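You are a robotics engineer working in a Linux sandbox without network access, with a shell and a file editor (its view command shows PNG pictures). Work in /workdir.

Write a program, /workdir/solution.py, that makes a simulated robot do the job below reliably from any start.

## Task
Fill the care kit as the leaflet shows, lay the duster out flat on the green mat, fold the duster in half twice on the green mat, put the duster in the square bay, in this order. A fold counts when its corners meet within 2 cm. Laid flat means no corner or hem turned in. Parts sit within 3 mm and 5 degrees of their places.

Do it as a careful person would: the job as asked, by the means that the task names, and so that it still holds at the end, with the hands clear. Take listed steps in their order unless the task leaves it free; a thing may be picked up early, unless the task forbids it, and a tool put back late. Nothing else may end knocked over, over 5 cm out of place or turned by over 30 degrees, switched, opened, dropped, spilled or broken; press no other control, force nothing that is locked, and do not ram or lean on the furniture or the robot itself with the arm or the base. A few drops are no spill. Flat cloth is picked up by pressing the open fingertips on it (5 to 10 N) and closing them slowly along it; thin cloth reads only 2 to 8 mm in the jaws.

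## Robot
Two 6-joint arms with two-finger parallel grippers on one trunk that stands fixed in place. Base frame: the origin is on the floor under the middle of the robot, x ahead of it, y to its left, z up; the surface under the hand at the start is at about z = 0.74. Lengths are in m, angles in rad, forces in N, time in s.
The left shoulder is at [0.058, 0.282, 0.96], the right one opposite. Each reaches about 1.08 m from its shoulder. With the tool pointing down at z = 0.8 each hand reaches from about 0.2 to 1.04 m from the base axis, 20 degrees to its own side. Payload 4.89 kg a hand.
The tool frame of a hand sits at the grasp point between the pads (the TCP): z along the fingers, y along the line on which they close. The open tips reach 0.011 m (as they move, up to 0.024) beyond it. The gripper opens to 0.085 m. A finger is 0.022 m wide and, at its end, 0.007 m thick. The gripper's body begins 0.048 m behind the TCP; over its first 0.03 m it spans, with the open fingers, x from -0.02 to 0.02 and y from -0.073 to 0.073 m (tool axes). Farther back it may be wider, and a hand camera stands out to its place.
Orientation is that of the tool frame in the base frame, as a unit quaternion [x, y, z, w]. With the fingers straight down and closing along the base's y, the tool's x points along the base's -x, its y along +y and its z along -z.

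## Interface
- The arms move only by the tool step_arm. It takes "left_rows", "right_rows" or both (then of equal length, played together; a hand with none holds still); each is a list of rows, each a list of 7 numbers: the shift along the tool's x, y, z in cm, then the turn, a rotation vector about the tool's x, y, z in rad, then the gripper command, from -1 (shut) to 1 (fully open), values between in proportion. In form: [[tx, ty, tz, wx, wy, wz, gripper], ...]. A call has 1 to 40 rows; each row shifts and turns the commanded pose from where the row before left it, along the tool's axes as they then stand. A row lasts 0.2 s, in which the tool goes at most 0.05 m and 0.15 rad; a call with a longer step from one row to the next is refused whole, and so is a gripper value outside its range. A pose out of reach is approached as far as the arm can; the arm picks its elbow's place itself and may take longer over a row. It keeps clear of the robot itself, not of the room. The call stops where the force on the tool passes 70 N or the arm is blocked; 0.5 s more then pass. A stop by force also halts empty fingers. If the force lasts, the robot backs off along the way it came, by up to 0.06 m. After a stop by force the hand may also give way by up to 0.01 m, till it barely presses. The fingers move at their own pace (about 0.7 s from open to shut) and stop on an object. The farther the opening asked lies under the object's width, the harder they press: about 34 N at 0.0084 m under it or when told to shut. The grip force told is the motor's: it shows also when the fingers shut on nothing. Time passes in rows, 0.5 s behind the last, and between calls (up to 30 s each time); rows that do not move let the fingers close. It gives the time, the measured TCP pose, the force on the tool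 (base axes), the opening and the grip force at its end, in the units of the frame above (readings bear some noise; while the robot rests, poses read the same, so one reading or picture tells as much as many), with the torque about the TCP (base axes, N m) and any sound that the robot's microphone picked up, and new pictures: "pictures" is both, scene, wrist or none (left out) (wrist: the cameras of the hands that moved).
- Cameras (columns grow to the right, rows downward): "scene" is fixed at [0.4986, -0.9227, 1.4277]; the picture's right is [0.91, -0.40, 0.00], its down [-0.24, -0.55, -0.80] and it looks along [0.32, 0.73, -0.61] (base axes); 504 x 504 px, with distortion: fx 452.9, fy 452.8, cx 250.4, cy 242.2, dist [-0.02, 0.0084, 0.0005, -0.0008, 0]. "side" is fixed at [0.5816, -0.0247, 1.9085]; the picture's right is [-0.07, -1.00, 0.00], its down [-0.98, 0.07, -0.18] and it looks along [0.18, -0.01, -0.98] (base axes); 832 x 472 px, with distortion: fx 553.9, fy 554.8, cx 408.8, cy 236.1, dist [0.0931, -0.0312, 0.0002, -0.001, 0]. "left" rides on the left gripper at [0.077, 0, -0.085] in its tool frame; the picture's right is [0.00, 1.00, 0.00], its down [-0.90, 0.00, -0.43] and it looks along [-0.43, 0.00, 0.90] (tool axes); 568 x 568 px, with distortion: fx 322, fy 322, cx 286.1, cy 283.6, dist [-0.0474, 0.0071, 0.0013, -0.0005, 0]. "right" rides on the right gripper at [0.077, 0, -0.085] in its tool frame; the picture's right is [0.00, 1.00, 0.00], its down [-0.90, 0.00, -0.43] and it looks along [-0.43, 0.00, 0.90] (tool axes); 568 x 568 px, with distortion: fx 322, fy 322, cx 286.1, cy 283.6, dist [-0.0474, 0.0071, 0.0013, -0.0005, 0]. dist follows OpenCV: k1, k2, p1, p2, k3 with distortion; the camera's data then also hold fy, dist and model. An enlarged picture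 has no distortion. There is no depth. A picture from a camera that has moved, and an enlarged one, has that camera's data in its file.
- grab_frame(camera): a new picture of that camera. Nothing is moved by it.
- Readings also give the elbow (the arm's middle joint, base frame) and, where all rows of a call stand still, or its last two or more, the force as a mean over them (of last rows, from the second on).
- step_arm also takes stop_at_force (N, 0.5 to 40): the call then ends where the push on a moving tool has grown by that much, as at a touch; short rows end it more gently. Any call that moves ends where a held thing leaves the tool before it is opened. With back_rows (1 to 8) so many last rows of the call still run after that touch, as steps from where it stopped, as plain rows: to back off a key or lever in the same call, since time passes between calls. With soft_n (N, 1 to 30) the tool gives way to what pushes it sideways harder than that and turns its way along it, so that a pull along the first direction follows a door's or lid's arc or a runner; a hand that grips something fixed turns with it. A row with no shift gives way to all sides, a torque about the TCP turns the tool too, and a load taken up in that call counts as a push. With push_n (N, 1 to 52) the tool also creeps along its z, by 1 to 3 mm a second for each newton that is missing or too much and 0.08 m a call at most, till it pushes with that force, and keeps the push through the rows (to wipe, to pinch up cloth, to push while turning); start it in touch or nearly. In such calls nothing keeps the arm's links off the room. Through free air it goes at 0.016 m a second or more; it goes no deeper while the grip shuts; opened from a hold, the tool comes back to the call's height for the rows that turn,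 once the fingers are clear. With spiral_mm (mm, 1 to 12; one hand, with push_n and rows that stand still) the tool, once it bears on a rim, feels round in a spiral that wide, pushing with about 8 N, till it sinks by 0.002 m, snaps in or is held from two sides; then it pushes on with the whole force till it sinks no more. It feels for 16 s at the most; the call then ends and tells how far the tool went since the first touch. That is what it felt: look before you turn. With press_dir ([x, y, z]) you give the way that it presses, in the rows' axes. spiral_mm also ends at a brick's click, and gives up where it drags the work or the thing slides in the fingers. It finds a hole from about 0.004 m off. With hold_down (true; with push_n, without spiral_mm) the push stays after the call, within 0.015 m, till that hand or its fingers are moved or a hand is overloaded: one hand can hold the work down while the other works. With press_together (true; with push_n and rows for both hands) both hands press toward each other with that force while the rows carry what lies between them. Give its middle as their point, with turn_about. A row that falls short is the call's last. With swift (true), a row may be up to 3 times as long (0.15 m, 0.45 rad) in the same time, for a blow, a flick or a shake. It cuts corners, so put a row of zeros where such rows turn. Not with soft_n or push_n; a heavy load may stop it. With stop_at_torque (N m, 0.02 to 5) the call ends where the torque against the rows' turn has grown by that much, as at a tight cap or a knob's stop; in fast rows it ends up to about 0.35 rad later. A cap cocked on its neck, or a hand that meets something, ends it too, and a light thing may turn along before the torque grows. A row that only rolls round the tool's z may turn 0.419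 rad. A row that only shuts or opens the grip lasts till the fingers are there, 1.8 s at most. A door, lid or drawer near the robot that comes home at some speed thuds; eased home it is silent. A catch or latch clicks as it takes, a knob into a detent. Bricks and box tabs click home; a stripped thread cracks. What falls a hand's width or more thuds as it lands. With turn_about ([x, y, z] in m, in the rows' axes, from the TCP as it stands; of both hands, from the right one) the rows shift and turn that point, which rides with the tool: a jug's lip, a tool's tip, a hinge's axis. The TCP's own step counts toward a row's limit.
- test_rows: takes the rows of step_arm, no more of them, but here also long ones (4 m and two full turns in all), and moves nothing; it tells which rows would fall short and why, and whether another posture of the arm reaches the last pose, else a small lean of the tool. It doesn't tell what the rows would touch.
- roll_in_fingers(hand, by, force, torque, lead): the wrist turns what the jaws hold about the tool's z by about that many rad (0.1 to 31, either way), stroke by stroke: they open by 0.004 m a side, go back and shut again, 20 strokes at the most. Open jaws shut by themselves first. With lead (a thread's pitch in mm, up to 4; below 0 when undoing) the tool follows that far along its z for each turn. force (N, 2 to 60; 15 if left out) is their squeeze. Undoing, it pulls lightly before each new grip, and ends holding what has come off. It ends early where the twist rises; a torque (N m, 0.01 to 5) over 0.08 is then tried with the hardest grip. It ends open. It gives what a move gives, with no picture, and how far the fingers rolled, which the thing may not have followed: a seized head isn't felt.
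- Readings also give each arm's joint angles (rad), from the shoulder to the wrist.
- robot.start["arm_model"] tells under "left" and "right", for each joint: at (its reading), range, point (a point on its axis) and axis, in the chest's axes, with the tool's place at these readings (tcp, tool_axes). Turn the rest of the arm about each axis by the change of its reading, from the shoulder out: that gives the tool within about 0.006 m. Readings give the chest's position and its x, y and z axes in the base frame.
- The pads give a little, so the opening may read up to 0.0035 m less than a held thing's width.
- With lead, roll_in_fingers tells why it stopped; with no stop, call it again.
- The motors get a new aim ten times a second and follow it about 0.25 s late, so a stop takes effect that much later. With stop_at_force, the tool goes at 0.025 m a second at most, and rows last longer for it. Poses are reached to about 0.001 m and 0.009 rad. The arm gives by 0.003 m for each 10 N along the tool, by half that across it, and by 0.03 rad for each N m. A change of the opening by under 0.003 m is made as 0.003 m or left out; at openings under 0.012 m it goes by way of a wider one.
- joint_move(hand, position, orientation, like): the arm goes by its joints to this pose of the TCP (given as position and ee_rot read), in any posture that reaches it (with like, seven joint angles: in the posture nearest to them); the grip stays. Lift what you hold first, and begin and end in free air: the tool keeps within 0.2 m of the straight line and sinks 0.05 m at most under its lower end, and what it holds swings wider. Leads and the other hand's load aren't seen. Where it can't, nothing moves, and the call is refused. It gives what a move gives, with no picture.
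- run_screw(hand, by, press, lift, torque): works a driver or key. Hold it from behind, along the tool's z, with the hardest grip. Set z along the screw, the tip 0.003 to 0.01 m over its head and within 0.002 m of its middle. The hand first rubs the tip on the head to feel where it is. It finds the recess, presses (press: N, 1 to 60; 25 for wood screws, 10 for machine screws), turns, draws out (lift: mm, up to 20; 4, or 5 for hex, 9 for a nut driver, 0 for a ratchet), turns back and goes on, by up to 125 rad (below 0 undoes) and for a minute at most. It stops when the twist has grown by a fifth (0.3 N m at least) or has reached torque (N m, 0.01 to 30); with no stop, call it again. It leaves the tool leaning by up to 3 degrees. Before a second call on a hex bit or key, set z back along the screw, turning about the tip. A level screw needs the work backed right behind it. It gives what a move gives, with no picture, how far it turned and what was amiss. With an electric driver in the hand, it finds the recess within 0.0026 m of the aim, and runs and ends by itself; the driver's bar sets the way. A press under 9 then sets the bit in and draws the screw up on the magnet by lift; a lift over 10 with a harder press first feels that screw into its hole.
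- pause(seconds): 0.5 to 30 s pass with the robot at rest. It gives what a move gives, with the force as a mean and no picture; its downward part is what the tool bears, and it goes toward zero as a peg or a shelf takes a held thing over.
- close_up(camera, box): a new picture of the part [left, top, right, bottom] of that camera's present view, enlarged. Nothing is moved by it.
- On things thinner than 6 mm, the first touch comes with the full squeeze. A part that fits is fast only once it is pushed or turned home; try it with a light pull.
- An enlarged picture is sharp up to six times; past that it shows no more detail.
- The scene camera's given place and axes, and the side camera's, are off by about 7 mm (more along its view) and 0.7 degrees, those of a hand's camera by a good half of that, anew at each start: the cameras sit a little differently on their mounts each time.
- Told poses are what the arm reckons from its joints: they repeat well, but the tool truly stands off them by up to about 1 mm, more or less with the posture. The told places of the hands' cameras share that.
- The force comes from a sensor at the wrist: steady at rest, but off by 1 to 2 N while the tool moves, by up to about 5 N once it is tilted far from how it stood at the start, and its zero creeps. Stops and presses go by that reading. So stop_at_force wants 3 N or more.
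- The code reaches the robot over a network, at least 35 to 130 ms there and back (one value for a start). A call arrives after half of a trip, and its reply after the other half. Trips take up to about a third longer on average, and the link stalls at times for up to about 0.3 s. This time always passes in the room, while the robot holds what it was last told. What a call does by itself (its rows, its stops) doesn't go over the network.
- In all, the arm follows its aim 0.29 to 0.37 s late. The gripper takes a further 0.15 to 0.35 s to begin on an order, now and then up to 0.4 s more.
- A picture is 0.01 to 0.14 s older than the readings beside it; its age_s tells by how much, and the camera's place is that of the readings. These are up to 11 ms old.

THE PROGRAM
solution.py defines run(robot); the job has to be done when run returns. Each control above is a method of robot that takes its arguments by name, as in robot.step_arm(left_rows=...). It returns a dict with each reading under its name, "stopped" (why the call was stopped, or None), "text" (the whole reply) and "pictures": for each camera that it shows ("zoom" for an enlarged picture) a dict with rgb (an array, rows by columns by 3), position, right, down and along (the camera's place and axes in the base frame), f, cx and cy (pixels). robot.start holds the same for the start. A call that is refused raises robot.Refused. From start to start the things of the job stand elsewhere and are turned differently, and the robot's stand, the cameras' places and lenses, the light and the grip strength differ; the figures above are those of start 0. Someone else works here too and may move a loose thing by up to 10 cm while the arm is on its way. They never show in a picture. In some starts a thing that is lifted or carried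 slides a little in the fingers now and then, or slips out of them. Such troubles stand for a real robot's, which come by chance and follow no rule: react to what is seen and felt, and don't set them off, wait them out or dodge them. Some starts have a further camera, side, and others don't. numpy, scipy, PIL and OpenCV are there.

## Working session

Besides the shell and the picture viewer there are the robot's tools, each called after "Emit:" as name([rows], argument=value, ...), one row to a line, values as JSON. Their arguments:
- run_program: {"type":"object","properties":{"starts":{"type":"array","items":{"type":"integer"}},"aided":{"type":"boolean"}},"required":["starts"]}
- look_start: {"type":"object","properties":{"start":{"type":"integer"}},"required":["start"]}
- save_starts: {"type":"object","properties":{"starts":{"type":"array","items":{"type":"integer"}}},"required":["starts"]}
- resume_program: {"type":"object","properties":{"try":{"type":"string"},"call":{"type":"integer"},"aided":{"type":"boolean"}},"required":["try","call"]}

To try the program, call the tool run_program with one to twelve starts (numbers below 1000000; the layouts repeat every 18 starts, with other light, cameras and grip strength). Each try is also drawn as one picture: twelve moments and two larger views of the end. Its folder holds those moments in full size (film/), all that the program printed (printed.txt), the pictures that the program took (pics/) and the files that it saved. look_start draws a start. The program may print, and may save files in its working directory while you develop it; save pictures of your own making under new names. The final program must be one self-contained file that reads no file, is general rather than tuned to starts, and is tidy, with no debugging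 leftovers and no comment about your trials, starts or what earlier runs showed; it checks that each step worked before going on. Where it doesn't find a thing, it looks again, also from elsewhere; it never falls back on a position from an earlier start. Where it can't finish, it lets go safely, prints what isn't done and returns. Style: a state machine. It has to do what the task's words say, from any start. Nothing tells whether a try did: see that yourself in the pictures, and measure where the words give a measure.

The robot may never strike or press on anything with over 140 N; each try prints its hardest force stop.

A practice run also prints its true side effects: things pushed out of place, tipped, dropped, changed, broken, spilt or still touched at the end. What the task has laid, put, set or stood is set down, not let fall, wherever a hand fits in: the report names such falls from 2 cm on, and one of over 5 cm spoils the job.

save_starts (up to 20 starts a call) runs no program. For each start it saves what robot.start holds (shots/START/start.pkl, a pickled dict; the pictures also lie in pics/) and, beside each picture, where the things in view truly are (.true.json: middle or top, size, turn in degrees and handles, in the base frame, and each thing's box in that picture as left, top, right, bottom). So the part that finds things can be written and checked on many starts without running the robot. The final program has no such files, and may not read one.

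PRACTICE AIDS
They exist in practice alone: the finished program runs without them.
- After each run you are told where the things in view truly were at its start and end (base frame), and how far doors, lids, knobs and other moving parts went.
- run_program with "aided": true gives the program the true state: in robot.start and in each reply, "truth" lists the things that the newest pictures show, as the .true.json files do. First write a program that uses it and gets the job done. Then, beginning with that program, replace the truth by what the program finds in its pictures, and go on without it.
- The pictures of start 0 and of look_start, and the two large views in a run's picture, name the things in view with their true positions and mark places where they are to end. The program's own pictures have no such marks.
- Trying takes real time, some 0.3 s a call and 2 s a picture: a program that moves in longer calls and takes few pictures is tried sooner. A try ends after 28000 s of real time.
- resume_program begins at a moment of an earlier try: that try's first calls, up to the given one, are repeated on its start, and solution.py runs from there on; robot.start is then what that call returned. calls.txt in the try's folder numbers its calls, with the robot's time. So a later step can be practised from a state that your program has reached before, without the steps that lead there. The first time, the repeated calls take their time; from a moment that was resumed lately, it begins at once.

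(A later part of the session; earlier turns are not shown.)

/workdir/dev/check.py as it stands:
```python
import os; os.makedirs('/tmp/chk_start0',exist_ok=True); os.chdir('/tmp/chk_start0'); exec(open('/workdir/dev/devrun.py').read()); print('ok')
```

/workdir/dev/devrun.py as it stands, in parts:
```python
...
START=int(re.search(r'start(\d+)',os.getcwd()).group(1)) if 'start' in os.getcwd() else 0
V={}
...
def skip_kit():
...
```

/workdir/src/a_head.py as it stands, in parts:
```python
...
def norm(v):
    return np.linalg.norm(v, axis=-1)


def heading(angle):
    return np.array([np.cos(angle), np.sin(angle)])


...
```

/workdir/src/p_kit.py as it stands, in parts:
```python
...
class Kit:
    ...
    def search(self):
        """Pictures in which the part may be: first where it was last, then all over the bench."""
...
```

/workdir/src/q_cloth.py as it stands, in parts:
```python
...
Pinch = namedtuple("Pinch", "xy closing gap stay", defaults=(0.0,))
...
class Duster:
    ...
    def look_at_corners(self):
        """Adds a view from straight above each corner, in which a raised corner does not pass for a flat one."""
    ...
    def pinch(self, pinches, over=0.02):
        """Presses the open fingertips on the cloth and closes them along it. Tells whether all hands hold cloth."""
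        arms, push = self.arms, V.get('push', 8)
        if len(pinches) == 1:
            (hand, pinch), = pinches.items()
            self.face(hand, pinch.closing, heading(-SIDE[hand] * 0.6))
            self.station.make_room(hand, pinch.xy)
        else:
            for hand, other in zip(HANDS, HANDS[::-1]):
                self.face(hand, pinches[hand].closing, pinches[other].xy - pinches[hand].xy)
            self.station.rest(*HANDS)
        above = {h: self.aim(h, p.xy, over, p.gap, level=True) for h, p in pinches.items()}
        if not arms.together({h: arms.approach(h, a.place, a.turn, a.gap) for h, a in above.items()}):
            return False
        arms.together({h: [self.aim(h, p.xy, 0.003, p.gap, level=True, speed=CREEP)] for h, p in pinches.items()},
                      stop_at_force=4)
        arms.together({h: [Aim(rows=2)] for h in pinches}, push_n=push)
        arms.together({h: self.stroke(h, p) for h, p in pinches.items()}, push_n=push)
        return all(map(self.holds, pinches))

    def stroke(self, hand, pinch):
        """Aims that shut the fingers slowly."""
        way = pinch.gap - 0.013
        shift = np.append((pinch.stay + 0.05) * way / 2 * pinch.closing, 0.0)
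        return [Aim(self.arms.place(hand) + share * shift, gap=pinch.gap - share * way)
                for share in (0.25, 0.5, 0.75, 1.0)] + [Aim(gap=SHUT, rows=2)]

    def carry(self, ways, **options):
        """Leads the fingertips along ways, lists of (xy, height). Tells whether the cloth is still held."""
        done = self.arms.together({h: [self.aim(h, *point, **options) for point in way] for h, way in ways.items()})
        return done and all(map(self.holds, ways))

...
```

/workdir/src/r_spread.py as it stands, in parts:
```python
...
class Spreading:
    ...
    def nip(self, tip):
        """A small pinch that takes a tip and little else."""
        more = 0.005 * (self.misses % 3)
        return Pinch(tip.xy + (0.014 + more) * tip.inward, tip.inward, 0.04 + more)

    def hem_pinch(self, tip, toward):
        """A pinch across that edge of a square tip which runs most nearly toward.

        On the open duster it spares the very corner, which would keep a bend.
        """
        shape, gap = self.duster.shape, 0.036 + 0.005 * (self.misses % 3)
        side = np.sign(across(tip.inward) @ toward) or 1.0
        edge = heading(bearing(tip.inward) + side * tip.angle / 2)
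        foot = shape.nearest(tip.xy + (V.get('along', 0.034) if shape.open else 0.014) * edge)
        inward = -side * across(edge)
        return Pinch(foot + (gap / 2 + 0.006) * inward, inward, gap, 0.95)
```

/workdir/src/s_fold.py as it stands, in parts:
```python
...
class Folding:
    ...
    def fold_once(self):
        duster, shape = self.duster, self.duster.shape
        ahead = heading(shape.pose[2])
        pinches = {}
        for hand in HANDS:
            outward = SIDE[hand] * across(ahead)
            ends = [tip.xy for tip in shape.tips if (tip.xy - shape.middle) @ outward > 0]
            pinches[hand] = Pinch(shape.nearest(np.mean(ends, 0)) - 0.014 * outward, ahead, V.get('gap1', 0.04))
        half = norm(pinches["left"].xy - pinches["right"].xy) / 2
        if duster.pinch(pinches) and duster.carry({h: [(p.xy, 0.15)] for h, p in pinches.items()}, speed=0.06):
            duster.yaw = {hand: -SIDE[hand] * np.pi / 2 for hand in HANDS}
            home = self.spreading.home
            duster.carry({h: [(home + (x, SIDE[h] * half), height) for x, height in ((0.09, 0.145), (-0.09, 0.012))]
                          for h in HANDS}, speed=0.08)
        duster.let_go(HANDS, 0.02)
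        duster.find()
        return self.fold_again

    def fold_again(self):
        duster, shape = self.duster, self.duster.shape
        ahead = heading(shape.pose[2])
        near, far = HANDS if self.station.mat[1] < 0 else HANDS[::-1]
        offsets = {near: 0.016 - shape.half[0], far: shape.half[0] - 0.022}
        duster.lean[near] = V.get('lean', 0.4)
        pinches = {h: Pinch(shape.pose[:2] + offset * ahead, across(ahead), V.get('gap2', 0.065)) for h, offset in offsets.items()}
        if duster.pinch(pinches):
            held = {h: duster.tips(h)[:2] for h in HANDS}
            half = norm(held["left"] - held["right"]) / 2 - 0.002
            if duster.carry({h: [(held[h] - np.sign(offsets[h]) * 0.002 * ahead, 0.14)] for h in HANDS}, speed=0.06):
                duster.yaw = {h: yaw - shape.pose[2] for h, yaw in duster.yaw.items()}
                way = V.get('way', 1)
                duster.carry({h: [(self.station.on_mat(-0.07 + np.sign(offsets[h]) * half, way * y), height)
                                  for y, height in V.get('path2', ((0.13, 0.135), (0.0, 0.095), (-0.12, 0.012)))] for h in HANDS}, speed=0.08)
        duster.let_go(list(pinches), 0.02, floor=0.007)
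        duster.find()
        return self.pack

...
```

View /workdir/dev/m.png

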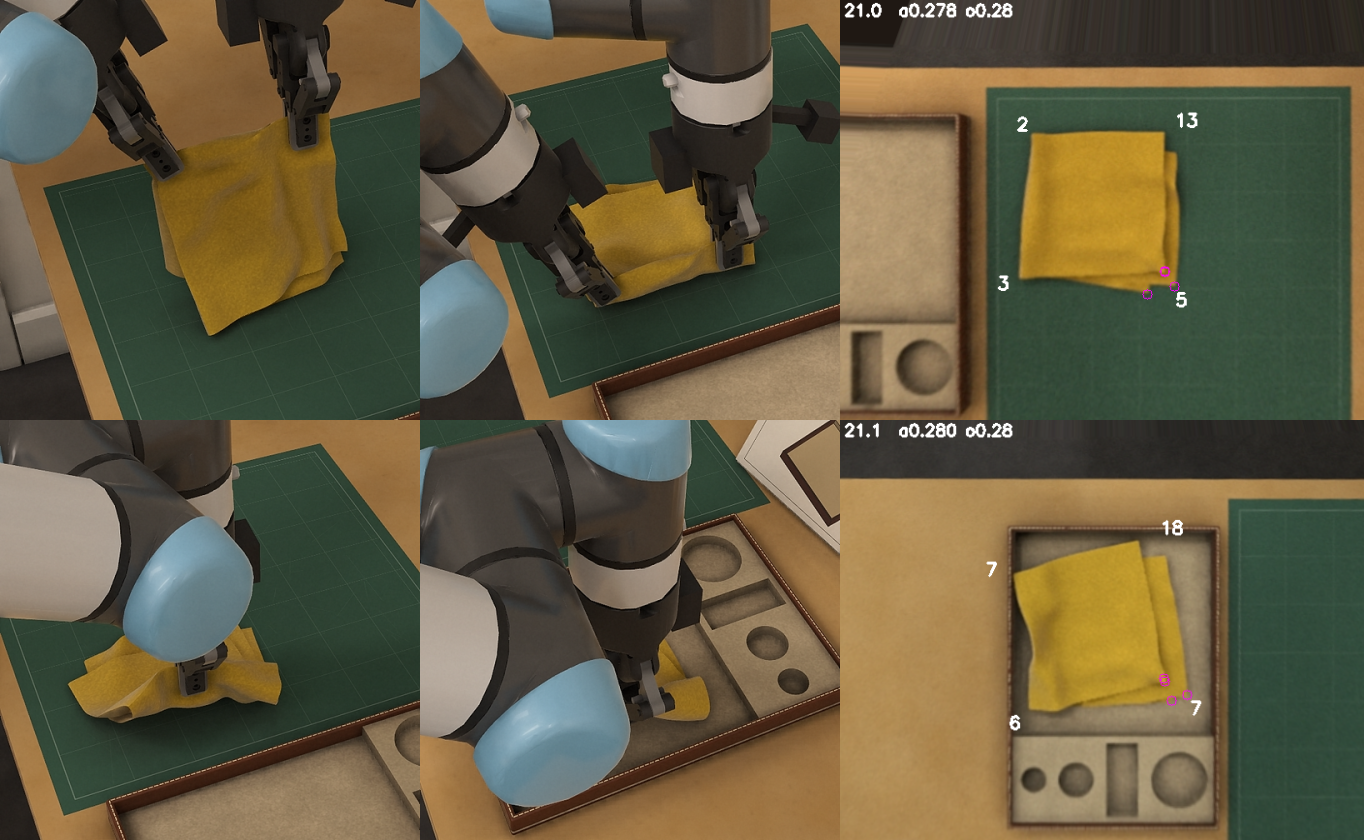

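```bash
cd /workdir; python3 - <<'EOF'
s=open('src/s_fold.py').read()
s=s.replace('''        duster, shape = self.duster, self.duster.shape
        ahead = heading(shape.pose[2])
        near, far''','''        duster, shape = self.duster, self.duster.look_at_corners()
        ahead = heading(shape.pose[2])
        near, far''')
s=s.replace('''            half = norm(held["left"] - held["right"]) / 2 - 0.002
            if duster.carry({h: [(held[h] - np.sign(offsets[h]) * 0.002 * ahead, 0.14)] for h in HANDS}, speed=0.06):''','''            half = norm(held["left"] - held["right"]) / 2
            if duster.carry({h: [(held[h], 0.14)] for h in HANDS}, speed=0.06):''')
s=s.replace("((0.13, 0.135), (0.0, 0.095), (-0.12, 0.012))","((0.08, 0.135), (-0.11, 0.012))")
open('src/s_fold.py','w').write(s)
s=open('src/q_cloth.py').read()
s=s.replace("shift = np.append((pinch.stay + 0.05) * way / 2 * pinch.closing, 0.0)","shift = np.append((pinch.stay * way / 2 + 0.0005) * pinch.closing, 0.0)")
s=s.replace("V.get('push', 8)","V.get('push', 9)")
open('src/q_cloth.py','w').write(s)
s=open('src/r_spread.py').read()
s=s.replace("return Pinch(tip.xy + (0.014 + more) * tip.inward, tip.inward, 0.04 + more)","return Pinch(tip.xy + (V.get('nip', 0.014) + more) * tip.inward, tip.inward, 0.04 + more)")
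s=s.replace("(V.get('along', 0.034) if shape.open else 0.014)","(V.get('along', 0.034) if shape.open else V.get('along2', 0.014))")
open('src/r_spread.py','w').write(s)
EOF
cat > dev/exp.py <<'EOF'
skip_kit()
V.update(rounds=13)
if START%2: V.update(nip=0.038,along2=0.034,along=0.045)
_fp=Kit.find_part
def fp(self):
    self.tray=np.array([0.78,round(self.station.mat[1],2)-0.31,0.0]); return _fp(self)
Kit.find_part=fp
EOF
python3 dev/check.py; cat dev/pinches.py dev/sum.sh dev/sheet.py
```

```text
ok
import re,sys,glob,ast
for d in sorted(glob.glob('/workdir/runs/%s_*'%sys.argv[1]),key=lambda d:int(d.split('start')[1])):
    L=open(d+'/log.txt').read().split('\n'); out=[]
    for i,l in enumerate(L):
        if l.startswith('SHAPE'): out.append('[%s]'%l.split()[1])
        if l.startswith('pinch('):
            w=re.findall(r' w([\d.]+)',L[i-1]); w2=re.findall(r' w([\d.]+)',L[i+1]) if 'carry' in L[i+1] else []
            out.append(('H' if ',1)' in l else '')+'/'.join(w)+('>'+'/'.join(w2) if w2 else ' MISS'))
        if l.startswith('carry') and l.endswith('False'): out.append('LOST')
        if l.startswith('pull_taut'): out.append('t'+l.split()[-1][1:5])
    print(d.split('_')[-1],' '.join(out))
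#!/bin/bash
# one line of states per try
for d in /workdir/runs/$1_*; do echo "== $(basename $d): $(grep -o '^[a-z_]*()\|left the tool\|^grasp(.*False\|^seat.*False\|^is_seated.*False\|^tray_is.*False\|spiral_mm\|push_n\|TILT[0-9][0-9][0-9]*' $d/log.txt | sed -e 's/()//; s/(.*False/-NO/; s/_part//' | grep -v '^find$' | uniq | tr '\n' ' ')"; done
exec(open('/workdir/dev/lib.py').read())
# sheet.py run first last H [starts]
run,a,b,H=sys.argv[1],int(sys.argv[2]),int(sys.argv[3]),int(sys.argv[4]); ims=[]
D=sorted(glob.glob('/workdir/runs/%s_*'%run),key=lambda d:int(d.split('start')[1]))
if sys.argv[5:]: D=[d for d in D if d.split('start')[1] in sys.argv[5:]]
for d in D:
    F=sorted(glob.glob(d+'/s[0-9]*.png')); F=F[a:b] if b else F[a:]
    n=(b-a) if b else -a
    row=[cv2.imread(f)[:,:,::-1] for f in F]
    if row: ims+=row+[np.zeros_like(row[0])]*(n-len(row))
tile(ims,n*max(1,int(1900/(n*H*1.25))),H=H)
```

Emit:
run_program(starts=[36,37,38,39,40,41,42,43,44,45,46,47], aided=true)

```text
start 36: the program ran to its end; ended at 583 s after 237 calls; force stops 0; side effects: none; picture: runs/031_start36/film.png
truly, at the start (base frame, m): wax tin middle [0.717, 0.124, 0.753], turned -7.0 degrees; horsehair brush middle [0.655, 0.313, 0.756], turned 100.0 degrees; balm bottle middle [0.783, 0.352, 0.779], turned 119.0 degrees; edge slicker middle [0.623, 0.407, 0.771], turned -7.0 degrees; duster middle [0.932, 0.204, 0.762], its own corners [[0.94, 0.323, 0.745], [0.909, 0.206, 0.741], [1.024, 0.117, 0.741], [0.875, 0.274, 0.76]], 20% lying open; green mat top [0.79, -0.11, 0.74], turned -90.0 degrees; square bay top [0.738, -0.42, 0.745], turned -90.0 degrees; care kit tray middle [0.78, -0.42, 0.751], turned -90.0 degrees
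truly, at the end (base frame, m): wax tin middle [0.635, 0.484, 0.753], turned 71.0 degrees; horsehair brush middle [0.655, 0.313, 0.756], turned 100.0 degrees; balm bottle middle [0.783, 0.352, 0.779], turned 119.0 degrees; edge slicker middle [0.623, 0.407, 0.771], turned -7.0 degrees; duster middle [0.753, -0.091, 0.743], its own corners [[0.894, 0.059, 0.745], [0.892, -0.226, 0.759], [0.612, -0.235, 0.741], [0.617, 0.049, 0.741]], 91% lying open; green mat top [0.79, -0.11, 0.74], turned -90.0 degrees; square bay top [0.738, -0.42, 0.745], turned -90.0 degrees; care kit tray middle [0.78, -0.42, 0.751], turned -90.0 degrees
truly, parts that move: door lever turns from 0 (shut) to 40 (open) degrees: -0 at the start, -0 to -0 on the way, -0 at the end
Not done: the duster cannot be laid flat

start 37: the program ran to its end; ended at 678 s after 260 calls; force stops 0; side effects: none; picture: runs/031_start37/film.png
truly, at the start (base frame, m): wax tin middle [0.648, 0.208, 0.753], turned 125.0 degrees; horsehair brush middle [0.775, 0.412, 0.756], turned -111.0 degrees; balm bottle middle [0.661, 0.297, 0.779], turned -122.0 degrees; edge slicker middle [0.644, 0.377, 0.771], turned 76.0 degrees; duster middle [0.904, 0.266, 0.764], its own corners [[0.924, 0.386, 0.745], [0.893, 0.266, 0.741], [0.989, 0.158, 0.741], [0.868, 0.337, 0.78]], 20% lying open; green mat top [0.79, -0.01, 0.74], turned -90.0 degrees; square bay top [0.738, -0.32, 0.745], turned -90.0 degrees; care kit tray middle [0.78, -0.32, 0.751], turned -90.0 degrees
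truly, at the end (base frame, m): wax tin middle [0.628, 0.608, 0.753], turned -145.0 degrees; horsehair brush middle [0.775, 0.412, 0.756], turned -111.0 degrees; balm bottle middle [0.725, 0.544, 0.757], turned -44.0 degrees; edge slicker middle [0.644, 0.377, 0.771], turned 76.0 degrees; duster middle [0.776, -0.005, 0.743], its own corners [[0.924, -0.144, 0.743], [0.909, 0.113, 0.741], [0.631, 0.144, 0.741], [0.633, -0.149, 0.746]], 93% lying open; green mat top [0.79, -0.01, 0.74], turned -90.0 degrees; square bay top [0.738, -0.32, 0.745], turned -90.0 degrees; care kit tray middle [0.78, -0.32, 0.751], turned -90.0 degrees; door lever middle [0.389, 0.772, 1.021], turned to -0.0 degrees (shut 0.0, open 40.0)
truly, parts that move: door lever turns from 0 (shut) to 40 (open) degrees: -0 at the start, -0 to -0 on the way, -0 at the end
Not done: the duster cannot be laid flat

start 38: the program ran to its end; ended at 385 s after 149 calls; force stops 0; side effects: none; picture: runs/031_start38/film.png
truly, at the start (base frame, m): wax tin middle [0.65, 0.256, 0.753], turned -92.0 degrees; horsehair brush middle [0.724, 0.436, 0.756], turned 81.0 degrees; balm bottle middle [0.719, 0.243, 0.779], turned 159.0 degrees; edge slicker middle [0.715, 0.308, 0.771], turned 84.0 degrees; duster middle [0.882, 0.293, 0.758], its own corners [[0.834, 0.402, 0.741], [0.89, 0.309, 0.741], [0.984, 0.25, 0.741], [0.81, 0.273, 0.741]], 23% lying open; green mat top [0.79, -0.01, 0.74], turned -90.0 degrees; square bay top [0.738, -0.32, 0.745], turned -90.0 degrees; care kit tray middle [0.78, -0.32, 0.751], turned -90.0 degrees
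truly, at the end (base frame, m): wax tin middle [0.65, 0.256, 0.753], turned -92.0 degrees; horsehair brush middle [0.724, 0.436, 0.756], turned 81.0 degrees; balm bottle middle [0.626, 0.609, 0.779], turned -114.0 degrees; edge slicker middle [0.723, 0.3, 0.752], turned 20.0 degrees; duster middle [0.741, -0.343, 0.751], its own corners [[0.823, -0.292, 0.76], [0.814, -0.277, 0.752], [0.813, -0.271, 0.751], [0.816, -0.291, 0.75]], 26% lying open; green mat top [0.79, -0.01, 0.74], turned -90.0 degrees; square bay top [0.738, -0.32, 0.745], turned -90.0 degrees; care kit tray middle [0.78, -0.32, 0.751], turned -90.0 degrees; door lever middle [0.389, 0.772, 1.021], turned to -0.0 degrees (shut 0.0, open 40.0)
truly, parts that move: door lever turns from 0 (shut) to 40 (open) degrees: -0 at the start, -0 to -0 on the way, -0 at the end

start 39: the program ran to its end; ended at 726 s after 281 calls; force stops 0; side effects: none; picture: runs/031_start39/film.png
truly, at the start (base frame, m): wax tin middle [0.725, 0.244, 0.753], turned -62.0 degrees; horsehair brush middle [0.645, 0.254, 0.756], turned 6.0 degrees; balm bottle middle [0.671, 0.442, 0.779], turned -17.0 degrees; edge slicker middle [0.757, 0.354, 0.771], turned 117.0 degrees; duster middle [0.907, 0.333, 0.762], its own corners [[0.869, 0.446, 0.741], [0.887, 0.329, 0.741], [0.985, 0.302, 0.742], [0.839, 0.326, 0.741]], 18% lying open; green mat top [0.79, 0.04, 0.74], turned -90.0 degrees; square bay top [0.738, -0.27, 0.745], turned -90.0 degrees; care kit tray middle [0.78, -0.27, 0.751], turned -90.0 degrees; door lever middle [0.389, 0.822, 1.021], turned to -0.0 degrees (shut 0.0, open 40.0)
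truly, at the end (base frame, m): wax tin middle [0.619, 0.656, 0.753], turned 27.0 degrees; horsehair brush middle [0.689, 0.659, 0.756], turned -180.0 degrees; balm bottle middle [0.76, 0.659, 0.779], turned 73.0 degrees; edge slicker middle [0.831, 0.658, 0.771], turned -152.0 degrees; duster middle [0.778, 0.027, 0.742], its own corners [[0.924, 0.17, 0.75], [0.641, 0.172, 0.75], [0.634, -0.119, 0.749], [0.92, -0.108, 0.744]], 95% lying open; green mat top [0.79, 0.04, 0.74], turned -90.0 degrees; square bay top [0.738, -0.27, 0.745], turned -90.0 degrees; care kit tray middle [0.78, -0.27, 0.751], turned -90.0 degrees; door lever middle [0.389, 0.822, 1.021], turned to -0.0 degrees (shut 0.0, open 40.0)
truly, parts that move: door lever turns from 0 (shut) to 40 (open) degrees: -0 at the start, -0 to -0 on the way, -0 at the end
Not done: the duster cannot be laid flat

start 40: the program ran to its end; ended at 604 s after 236 calls; force stops 0; side effects: none; picture: runs/031_start40/film.png
truly, at the start (base frame, m): wax tin middle [0.737, 0.375, 0.753], turned -107.0 degrees; horsehair brush middle [0.655, 0.277, 0.756], turned 103.0 degrees; balm bottle middle [0.735, 0.095, 0.779], turned -133.0 degrees; edge slicker middle [0.689, 0.195, 0.771], turned -44.0 degrees; duster middle [0.901, 0.139, 0.76], its own corners [[0.847, 0.231, 0.741], [0.878, 0.127, 0.741], [1.02, 0.078, 0.746], [0.834, 0.138, 0.741]], 20% lying open; green mat top [0.79, -0.11, 0.74], turned -90.0 degrees; square bay top [0.738, -0.42, 0.745], turned -90.0 degrees; door lever middle [0.389, 0.672, 1.021], turned to -0.0 degrees (shut 0.0, open 40.0)
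truly, at the end (base frame, m): wax tin middle [0.737, 0.375, 0.753], turned -107.0 degrees; horsehair brush middle [0.62, 0.501, 0.756], turned 172.0 degrees; balm bottle middle [0.692, 0.487, 0.779], turned -52.0 degrees; edge slicker middle [0.72, 0.216, 0.752], turned -78.0 degrees; duster middle [0.803, -0.065, 0.742], its own corners [[0.663, 0.089, 0.748], [0.65, -0.205, 0.742], [0.938, -0.222, 0.741], [0.929, 0.058, 0.741]], 98% lying open; green mat top [0.79, -0.11, 0.74], turned -90.0 degrees; square bay top [0.738, -0.42, 0.745], turned -90.0 degrees; care kit tray middle [0.78, -0.42, 0.751], turned -90.0 degrees; door lever middle [0.389, 0.672, 1.021], turned to -0.0 degrees (shut 0.0, open 40.0)
truly, parts that move: door lever turns from 0 (shut) to 40 (open) degrees: -0 at the start, -0 to -0 on the way, -0 at the end
Not done: the duster cannot be laid flat

start 41: the program ran to its end; ended at 456 s after 176 calls; force stops 0; side effects: none; picture: runs/031_start41/film.png
truly, at the start (base frame, m): wax tin middle [0.761, 0.271, 0.753], turned -130.0 degrees; horsehair brush middle [0.619, 0.165, 0.756], turned -153.0 degrees; balm bottle middle [0.717, 0.155, 0.779], turned 28.0 degrees; edge slicker middle [0.801, 0.351, 0.771], turned -61.0 degrees; duster middle [0.873, 0.178, 0.758], its own corners [[0.896, 0.301, 0.741], [0.901, 0.198, 0.741], [0.909, 0.027, 0.741], [0.828, 0.225, 0.742]], 28% lying open; green mat top [0.79, -0.11, 0.74], turned -90.0 degrees; square bay top [0.738, -0.42, 0.745], turned -90.0 degrees; care kit tray middle [0.78, -0.42, 0.751], turned -90.0 degrees; door lever middle [0.389, 0.672, 1.021], turned to -0.0 degrees (shut 0.0, open 40.0)
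truly, at the end (base frame, m): wax tin middle [0.625, 0.499, 0.753], turned -52.0 degrees; horsehair brush middle [0.619, 0.165, 0.756], turned -153.0 degrees; balm bottle middle [0.692, 0.489, 0.779], turned 111.0 degrees; edge slicker middle [0.801, 0.351, 0.771], turned -61.0 degrees; duster middle [0.741, -0.421, 0.75], its own corners [[0.811, -0.348, 0.75], [0.806, -0.351, 0.748], [0.811, -0.352, 0.746], [0.811, -0.36, 0.752]], 25% lying open; green mat top [0.79, -0.11, 0.74], turned -90.0 degrees; square bay top [0.738, -0.42, 0.745], turned -90.0 degrees; care kit tray middle [0.78, -0.42, 0.751], turned -90.0 degrees; door lever middle [0.389, 0.672, 1.021], turned to -0.0 degrees (shut 0.0, open 40.0)
truly, parts that move: door lever turns from 0 (shut) to 40 (open) degrees: -0 at the start, -0 to -0 on the way, -0 at the end

start 42: the program ran to its end; ended at 615 s after 234 calls; force stops 0; side effects: none; picture: runs/031_start42/film.png
truly, at the start (base frame, m): wax tin middle [0.645, 0.245, 0.753], turned -101.0 degrees; horsehair brush middle [0.695, 0.333, 0.756], turned 3.0 degrees; balm bottle middle [0.677, 0.44, 0.779], turned -100.0 degrees; edge slicker middle [0.719, 0.254, 0.771], turned -26.0 degrees; duster middle [0.878, 0.357, 0.759], its own corners [[0.849, 0.472, 0.741], [0.886, 0.369, 0.741], [0.976, 0.265, 0.741], [0.866, 0.414, 0.781]], 23% lying open; green mat top [0.79, 0.04, 0.74], turned -90.0 degrees; square bay top [0.738, -0.27, 0.745], turned -90.0 degrees; care kit tray middle [0.78, -0.27, 0.751], turned -90.0 degrees
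truly, at the end (base frame, m): wax tin middle [0.625, 0.657, 0.753], turned -10.0 degrees; horsehair brush middle [0.69, 0.66, 0.756], turned -180.0 degrees; balm bottle middle [0.758, 0.66, 0.779], turned -8.0 degrees; edge slicker middle [0.829, 0.66, 0.771], turned 61.0 degrees; duster middle [0.735, -0.278, 0.751], its own corners [[0.82, -0.217, 0.75], [0.819, -0.222, 0.747], [0.786, -0.189, 0.746], [0.797, -0.22, 0.754]], 28% lying open; green mat top [0.79, 0.04, 0.74], turned -90.0 degrees; square bay top [0.738, -0.27, 0.745], turned -90.0 degrees; care kit tray middle [0.78, -0.27, 0.751], turned -90.0 degrees; door lever middle [0.389, 0.822, 1.021], turned to -0.0 degrees (shut 0.0, open 40.0)
truly, parts that move: door lever turns from 0 (shut) to 40 (open) degrees: -0 at the start, -0 to -0 on the way, -0 at the end

start 43: the program ran to its end; ended at 651 s after 258 calls; force stops 0; side effects: none; picture: runs/031_start43/film.png
truly, at the start (base frame, m): wax tin middle [0.757, 0.08, 0.753], turned 15.0 degrees; horsehair brush middle [0.734, 0.421, 0.756], turned 161.0 degrees; balm bottle middle [0.712, 0.317, 0.779], turned 154.0 degrees; edge slicker middle [0.654, 0.25, 0.771], turned -138.0 degrees; duster middle [0.909, 0.246, 0.764], its own corners [[0.899, 0.364, 0.743], [0.932, 0.26, 0.741], [1.003, 0.158, 0.741], [0.856, 0.279, 0.758]], 19% lying open; green mat top [0.79, -0.01, 0.74], turned -90.0 degrees; square bay top [0.738, -0.32, 0.745], turned -90.0 degrees; door lever middle [0.389, 0.772, 1.021], turned to -0.0 degrees (shut 0.0, open 40.0); care kit tray middle [0.78, -0.32, 0.751], turned -90.0 degrees
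truly, at the end (base frame, m): wax tin middle [0.623, 0.605, 0.753], turned 120.0 degrees; horsehair brush middle [0.734, 0.421, 0.756], turned 161.0 degrees; balm bottle middle [0.691, 0.61, 0.779], turned -117.0 degrees; edge slicker middle [0.76, 0.61, 0.771], turned -49.0 degrees; duster middle [0.744, -0.342, 0.751], its own corners [[0.812, -0.275, 0.746], [0.819, -0.28, 0.746], [0.831, -0.285, 0.746], [0.821, -0.296, 0.746]], 26% lying open; green mat top [0.79, -0.01, 0.74], turned -90.0 degrees; square bay top [0.738, -0.32, 0.745], turned -90.0 degrees; care kit tray middle [0.78, -0.32, 0.751], turned -90.0 degrees; door lever middle [0.389, 0.772, 1.021], turned to -0.0 degrees (shut 0.0, open 40.0)
truly, parts that move: door lever turns from 0 (shut) to 40 (open) degrees: -0 at the start, -0 to -0 on the way, -0 at the end

start 44: the program ran to its end; ended at 574 s after 223 calls; force stops 0; side effects: none; picture: runs/031_start44/film.png
truly, at the start (base frame, m): wax tin middle [0.599, 0.109, 0.753], turned -32.0 degrees; horsehair brush middle [0.726, 0.311, 0.756], turned 166.0 degrees; balm bottle middle [0.708, 0.154, 0.779], turned -64.0 degrees; edge slicker middle [0.606, 0.276, 0.771], turned 16.0 degrees; duster middle [0.925, 0.159, 0.758], its own corners [[0.902, 0.267, 0.741], [0.908, 0.163, 0.741], [1.028, 0.046, 0.741], [0.827, 0.156, 0.741]], 31% lying open; green mat top [0.79, -0.11, 0.74], turned -90.0 degrees; square bay top [0.738, -0.42, 0.745], turned -90.0 degrees
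truly, at the end (base frame, m): wax tin middle [0.615, 0.482, 0.753], turned 62.0 degrees; horsehair brush middle [0.726, 0.311, 0.756], turned 166.0 degrees; balm bottle middle [0.705, 0.196, 0.779], turned -53.0 degrees; edge slicker middle [0.606, 0.276, 0.771], turned 16.0 degrees; duster middle [0.741, -0.447, 0.75], its own corners [[0.813, -0.379, 0.753], [0.809, -0.384, 0.755], [0.81, -0.382, 0.746], [0.812, -0.382, 0.748]], 25% lying open; green mat top [0.79, -0.11, 0.74], turned -90.0 degrees; square bay top [0.738, -0.42, 0.745], turned -90.0 degrees; care kit tray middle [0.78, -0.42, 0.751], turned -90.0 degrees

start 45: the program ran to its end; ended at 450 s after 174 calls; force stops 0; side effects: none; picture: runs/031_start45/film.png
truly, at the start (base frame, m): wax tin middle [0.632, 0.248, 0.753], turned 54.0 degrees; horsehair brush middle [0.633, 0.386, 0.756], turned -170.0 degrees; balm bottle middle [0.713, 0.309, 0.779], turned 73.0 degrees; edge slicker middle [0.752, 0.253, 0.771], turned 0.0 degrees; duster middle [0.918, 0.38, 0.761], its own corners [[0.906, 0.497, 0.742], [0.922, 0.397, 0.741], [1.011, 0.267, 0.741], [0.853, 0.414, 0.748]], 20% lying open; green mat top [0.79, 0.04, 0.74], turned -90.0 degrees; square bay top [0.738, -0.27, 0.745], turned -90.0 degrees; care kit tray middle [0.78, -0.27, 0.751], turned -90.0 degrees
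truly, at the end (base frame, m): wax tin middle [0.622, 0.658, 0.753], turned 141.0 degrees; horsehair brush middle [0.633, 0.386, 0.756], turned -170.0 degrees; balm bottle middle [0.689, 0.662, 0.779], turned 166.0 degrees; edge slicker middle [0.76, 0.661, 0.771], turned 90.0 degrees; duster middle [0.735, -0.293, 0.751], its own corners [[0.81, -0.231, 0.757], [0.806, -0.229, 0.751], [0.78, -0.202, 0.746], [0.81, -0.234, 0.746]], 27% lying open; green mat top [0.79, 0.04, 0.74], turned -90.0 degrees; square bay top [0.737, -0.27, 0.745], turned -90.0 degrees; care kit tray middle [0.78, -0.27, 0.751], turned -90.0 degrees

start 46: the program ran to its end; ended at 733 s after 293 calls; force stops 0; side effects: none; picture: runs/031_start46/film.png
truly, at the start (base frame, m): wax tin middle [0.703, 0.125, 0.753], turned -79.0 degrees; horsehair brush middle [0.764, 0.264, 0.756], turned 173.0 degrees; balm bottle middle [0.825, 0.404, 0.779], turned -2.0 degrees; edge slicker middle [0.633, 0.197, 0.771], turned -123.0 degrees; duster middle [0.896, 0.14, 0.76], its own corners [[0.869, 0.259, 0.741], [0.862, 0.141, 0.741], [0.998, 0.04, 0.741], [0.838, 0.138, 0.741]], 23% lying open; green mat top [0.79, -0.11, 0.74], turned -90.0 degrees; square bay top [0.738, -0.42, 0.745], turned -90.0 degrees; care kit tray middle [0.78, -0.42, 0.751], turned -90.0 degrees; door lever middle [0.389, 0.672, 1.021], turned to -0.0 degrees (shut 0.0, open 40.0); care kit leaflet middle [1.08, -0.304, 0.873], turned -83.0 degrees
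truly, at the end (base frame, m): wax tin middle [0.609, 0.491, 0.753], turned 0.0 degrees; horsehair brush middle [0.695, 0.488, 0.756], turned 177.0 degrees; balm bottle middle [0.825, 0.404, 0.779], turned -2.0 degrees; edge slicker middle [0.633, 0.197, 0.771], turned -123.0 degrees; duster middle [0.78, -0.095, 0.743], its own corners [[0.924, 0.05, 0.742], [0.9, -0.23, 0.741], [0.635, -0.245, 0.741], [0.639, 0.047, 0.749]], 92% lying open; green mat top [0.79, -0.11, 0.74], turned -90.0 degrees; square bay top [0.738, -0.42, 0.745], turned -90.0 degrees; care kit tray middle [0.78, -0.42, 0.751], turned -90.0 degrees; door lever middle [0.389, 0.672, 1.021], turned to -0.0 degrees (shut 0.0, open 40.0)
truly, parts that move: door lever turns from 0 (shut) to 40 (open) degrees: -0 at the start, -0 to -0 on the way, -0 at the end
Not done: the duster cannot be laid flat

start 47: the program ran to its end; ended at 709 s after 279 calls; force stops 0; side effects: care brush on the floor; picture: runs/031_start47/film.png
truly, at the start (base frame, m): wax tin middle [0.68, 0.097, 0.753], turned -55.0 degrees; horsehair brush middle [0.765, 0.266, 0.756], turned 81.0 degrees; balm bottle middle [0.664, 0.328, 0.779], turned 53.0 degrees; edge slicker middle [0.706, 0.194, 0.771], turned -118.0 degrees; duster middle [0.932, 0.16, 0.759], its own corners [[0.89, 0.26, 0.741], [0.92, 0.167, 0.741], [1.008, 0.124, 0.745], [0.856, 0.118, 0.741]], 22% lying open; green mat top [0.79, -0.11, 0.74], turned -90.0 degrees; square bay top [0.738, -0.42, 0.745], turned -90.0 degrees; care kit tray middle [0.78, -0.42, 0.751], turned -90.0 degrees; door lever middle [0.389, 0.672, 1.021], turned to -0.0 degrees (shut 0.0, open 40.0)
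truly, at the end (base frame, m): wax tin middle [0.619, 0.498, 0.753], turned 28.0 degrees; horsehair brush middle [0.396, 0.534, 0.016], turned 111.0 degrees; balm bottle middle [0.664, 0.328, 0.779], turned 53.0 degrees; edge slicker middle [0.807, 0.444, 0.752], turned -134.0 degrees; duster middle [0.752, -0.093, 0.743], its own corners [[0.606, 0.05, 0.748], [0.608, -0.226, 0.741], [0.889, -0.243, 0.75], [0.894, 0.045, 0.753]], 94% lying open; green mat top [0.79, -0.11, 0.74], turned -90.0 degrees; square bay top [0.738, -0.42, 0.745], turned -90.0 degrees; care kit tray middle [0.78, -0.42, 0.751], turned -90.0 degrees; door lever middle [0.389, 0.672, 1.021], turned to -0.0 degrees (shut 0.0, open 40.0)
truly, parts that move: door lever turns from 0 (shut) to 40 (open) degrees: -0 at the start, -0 to -0 on the way, -0 at the end
Not done: the duster cannot be laid flat
```

```bash
cd /workdir; cat > dev/ops.py <<'EOF'
import re,sys,glob,ast
import numpy as np
for d in sorted(glob.glob('/workdir/runs/%s_*'%sys.argv[1]),key=lambda d:int(d.split('start')[1])):
    if sys.argv[2:] and d.split('start')[1] not in sys.argv[2:]: continue
    L=open(d+'/log.txt').read().split('\n'); out=[]; S={}
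    for l in L:
        if l.startswith('SHAPE'):
            n=int(l.split()[1]); a=float(re.search(r'area ([\d.]+)',l).group(1)); K=np.array(ast.literal_eval(l.split('corners')[1].strip()))
            box=re.search(r'\] \[([\d.]+), ([\d.]+)\] flaw',l); cuts=re.search(r'cuts (\[.*?\])',l).group(1)
            t='%d:%.2f'%(n,a)
            if len(K):
                z=''.join(' %d'%round(1000*(k[2]-.741)) for k in K)
                D=np.linalg.norm(K[:,None]-K,axis=2)*1000; D2=np.linalg.norm(K[:,None,:2]-K[:,:2],axis=2)*1000
                if a>0.84: t+=' %sx%s c%s z%s'%(box.group(1)[:-2],box.group(2)[:-2],cuts.replace(' ',''),z)
                elif D.max()<90: t+=' %sx%s F2 3D%d xy%d z%s'%(box.group(1)[:-2],box.group(2)[:-2],D.max(),D2.max(),z)
                elif min(max(D[0,1],D[2,3]),max(D[0,3],D[1,2]))<60 and a>0.44: t+=' %sx%s F1 3D%d xy%d z%s'%(box.group(1)[:-2],box.group(2)[:-2],min(max(D[0,1],D[2,3]),max(D[0,3],D[1,2])),min(max(D2[0,1],D2[2,3]),max(D2[0,3],D2[1,2])),z)
            if n in S: out[S[n]]='['+t+']'
            else: S[n]=len(out); out.append('['+t+']')
        m=re.match(r'finish\((\w+),.*,(\w+)\)',l)
        if m: out.append(m.group(1)+('' if m.group(2)=='True' else '-FAIL'))
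        m=re.match(r'(brush_corners|fold_once|fold_again|pack|\w+_x)\(',l)
        if m and m.group(1)=='brush_corners': out.append('brush')
    print(d.split('_')[-1],' '.join(out)); print()
EOF
python3 dev/ops.py 031
```

```text
start36 [0:0.17] corner-FAIL [1:0.20] corner [2:0.37] hem [3:0.68] hem [4:0.85 252x293 c[4,2,5,7] z 0 0 1 3] hem [5:0.93 287x290 c[11,2,1,1] z 0 0 1 0] brush [6:0.96 292x295 c[17,2,2,4] z 0 0 0 0] clean [7:0.94 285x295 c[17,3,1,3] z 0 0 0 0] brush [8:0.95 288x296 c[21,2,3,5] z 0 1 0 0] flip [9:0.88 265x296 c[2,20,1,2] z 1 14 14 8] brush [10:0.88 265x297 c[2,14,1,1] z 1 20 13 8] clean [11:0.96 291x295 c[1,15,3,2] z 6 17 2 2] brush [12:0.96 292x296 c[1,13,5,3] z 6 17 2 2] clean

start37 [0:0.18] corner [1:0.27] hem [2:0.64] hem [3:0.81] hem [4:0.87 264x289 c[1,1,7,2] z 0 2 0 0] clean [5:0.85 262x290 c[1,1,12,1] z 0 0 0 2] brush [6:0.86 262x294 c[1,2,2,5] z 0 0 0 2] clean [7:0.90 277x292 c[1,4,5,5] z 0 8 0 0] clean-FAIL [8:0.89 285x292 c[5,4,5,1] z 0 5 0 2] hem [9:0.92 286x291 c[3,3,2,19] z 0 8 0 0] brush [10:0.94 290x291 c[3,4,1,12] z 0 8 0 2] clean [11:0.91 279x292 c[3,5,6,2] z 1 0 0 7] clean [12:0.91 278x293 c[6,2,6,5] z 0 9 0 0] clean

start38 [0:0.23] corner [1:0.40] hem [2:0.49] hem-FAIL [3:0.48] hem [4:0.74] hem [5:0.92 285x289 c[7,4,1,2] z 7 1 0 0] [6:0.49 147x294 F1 3D12 xy12 z 9 0 0 0] [7:0.25 149x151 F2 3D37 xy37 z 10 1 0 6] [8:0.27 154x153 F2 3D24 xy23 z 19 11 10 9]

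start39 [0:0.17] corner [1:0.30] hem [2:0.50] hem [3:0.92 287x292 c[3,4,1,4] z 0 7 7 7] clean [4:0.85 277x282 c[3,1,4,8] z 10 13 7 19] hem [5:0.85 263x290 c[5,1,7,7] z 9 2 0 12] clean [6:0.88 281x285 c[3,11,1,4] z 12 9 4 15] brush [7:0.89 283x284 c[3,5,1,5] z 12 9 4 9] clean [8:0.90 281x290 c[3,4,0,3] z 10 1 11 10] clean [9:0.90 279x289 c[2,9,1,2] z 18 7 7 17] clean [10:0.91 280x290 c[4,3,1,2] z 12 0 11 10] clean [11:0.90 276x290 c[3,9,1,1] z 15 7 8 16] clean [12:0.83] hem

start40 [0:0.20] corner [1:0.38] hem-FAIL [2:0.36] hem [3:0.41] hem [4:0.83] hem [5:0.87 262x291 c[4,1,18,3] z 3 0 0 13] brush [6:0.88 267x291 c[4,0,2,1] z 3 0 0 15] clean [7:0.94 287x291 c[3,3,3,14] z 9 0 0 17] brush [8:0.94 287x291 c[3,3,2,13] z 9 0 0 17] flip [9:0.87 263x293 c[4,3,6,5] z 15 6 0 0] clean [10:0.92 284x294 c[3,4,7,2] z 0 2 6 0] hem [11:0.90 282x294 c[3,5,8,6] z 2 1 3 0] hem [12:0.93 286x293 c[1,3,15,2] z 7 1 0 0] brush

start41 [0:0.27] corner [1:0.29] hem [2:0.50] hem [3:0.68] hem [4:0.89 280x288 c[3,4,4] z 0 2 11 0] hem [5:0.86 264x291 c[1,2,3,3] z 0 0 5 0] clean [6:0.95 290x293 c[2,1,2,4] z 0 0 9 0] [7:0.49 146x296 F1 3D12 xy12 z 0 0 8 0] [8:0.25 150x152 F2 3D37 xy37 z 1 0 0 1] [9:0.26 153x149 F2 3D12 xy12 z 9 7 5 11]

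start42 [0:0.22] corner [1:0.44] hem [2:0.53] hem-FAIL [3:0.52] hem [4:0.88 264x293 c[6,5,2,12] z 0 2 1 0] brush [5:0.88 265x294 c[6,3,3,2] z 0 2 0 0] clean [6:0.92 278x294 c[1,1,3,3] z 8 5 3 0] clean [7:0.87 260x294 c[2,4,3,10] z 8 5 0 0] brush [8:0.90 261x296 c[7,1,1,1] z 8 5 0 0] hem [9:0.95 288x295 c[2,3,0,2] z 1 0 0 0] [10:0.52 152x303 F1 3D37 xy37 z 0 0 0 0] [11:0.27 157x151 F2 3D44 xy44 z 4 4 0 14] [12:0.28 154x169 F2 3D46 xy46 z 9 6 5 13]

start43 [0:0.17] corner [1:0.29] hem [2:0.33] hem-FAIL [3:0.33] hem [4:0.50] hem [5:0.90 276x291 c[8,5,1,7] z 0 0 0 5] clean [6:0.90 280x290 c[4,7,3,2] z 0 2 2 1] clean [7:0.91 278x293 c[5,3,2,5] z 0 1 0 1] clean [8:0.90 277x292 c[3,8,4,2] z 0 2 6 1] clean [9:0.89 274x291 c[4,2,5,11] z 0 2 0 1] brush [10:0.93 283x292 c[5,5,3,4] z 0 1 0 1] [11:0.49 146x297 F1 3D9 xy9 z 4 0 1 5] [12:0.25 150x152 F2 3D26 xy26 z 0 0 1 0] [13:0.25 157x144 F2 3D22 xy22 z 5 5 5 5]

start44 [0:0.31] corner [1:0.30] hem [2:0.45] hem [3:0.81] hem [4:0.91 280x289 c[3,4,2,2] z 0 0 9 0] clean [5:0.89 280x289 c[6,3,1] z 0 1 3 0] hem [6:0.85 262x289 c[7,3,2,3] z 0 0 6 0] clean [7:0.91 281x290 c[1,3,0,1] z 0 0 2 0] clean [8:0.93 284x291 c[1,4,1,2] z 0 3 8 0] [9:0.48 144x294 F1 3D11 xy9 z 5 7 12 1] [10:0.24 147x150 F2 3D26 xy26 z 5 12 3 0] [11:0.24 149x144 F2 3D9 xy6 z 12 14 5 7]

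start45 [0:0.19] corner [1:0.32] hem [2:0.52] hem [3:0.92 285x290 c[1,2,4,1] z 7 0 0 4] clean [4:0.92 281x292 c[1,6,1,3] z 12 1 3 12] clean [5:0.92 282x291 c[2,4,1,6] z 2 8 0 9] [6:0.48 145x297 F1 3D17 xy15 z 6 4 0 8] [7:0.27 151x160 F2 3D58 xy58 z 6 3 0 0] [8:0.28 154x162 F2 3D43 xy43 z 16 10 5 5]

start46 [0:0.23] corner [1:0.34] hem [2:0.57] hem [3:0.91 279x291 c[4,1,2,3] z 1 0 0 2] clean [4:0.89 266x293 c[2,3,7,8] z 2 0 0 0] clean [5:0.92 280x293 c[4,6,4,2] z 1 0 0 8] clean [6:0.91 273x294 c[6,3,5,9] z 2 0 0 0] clean [7:0.92 280x294 c[4,6,4,2] z 1 0 0 6] clean [8:0.89 264x294 c[8,2,5,5] z 1 0 0 0] clean [9:0.93 281x295 c[1,6,4,3] z 0 0 0 7] clean [10:0.89 265x295 c[8,3,3,5] z 1 0 0 0] clean [11:0.92 279x295 c[4,4,5,2] z 1 0 0 7] clean [12:0.89 263x295 c[8,2,4,4] z 1 0 0 0] clean

start47 [0:0.22] corner [1:0.27] hem [2:0.43] hem [3:0.80] hem [4:0.90 274x292 c[2,5,4,2] z 5 0 6 4] clean [5:0.88 265x290 c[1,1,8,1] z 4 4 9 1] clean [6:0.89 268x292 c[5,4,3,4] z 7 0 7 4] clean [7:0.89 274x292 c[2,2,7,1] z 5 0 13 0] clean [8:0.92 280x293 c[2,3,4,4] z 8 0 13 4] clean [9:0.88 273x291 c[1,2,9,2] z 8 0 14 1] clean [10:0.93 282x293 c[2,2,4,5] z 8 0 13 4] clean [11:0.87 265x291 c[1,3,1,1] z 6 0 2 0] clean [12:0.92 281x293 c[6,1,9,3] z 7 0 9 14] brush
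```

```bash
cd /workdir; python3 dev/sheet.py 031 4 9 290 46 43 47 37
```

```text
(no output)
```

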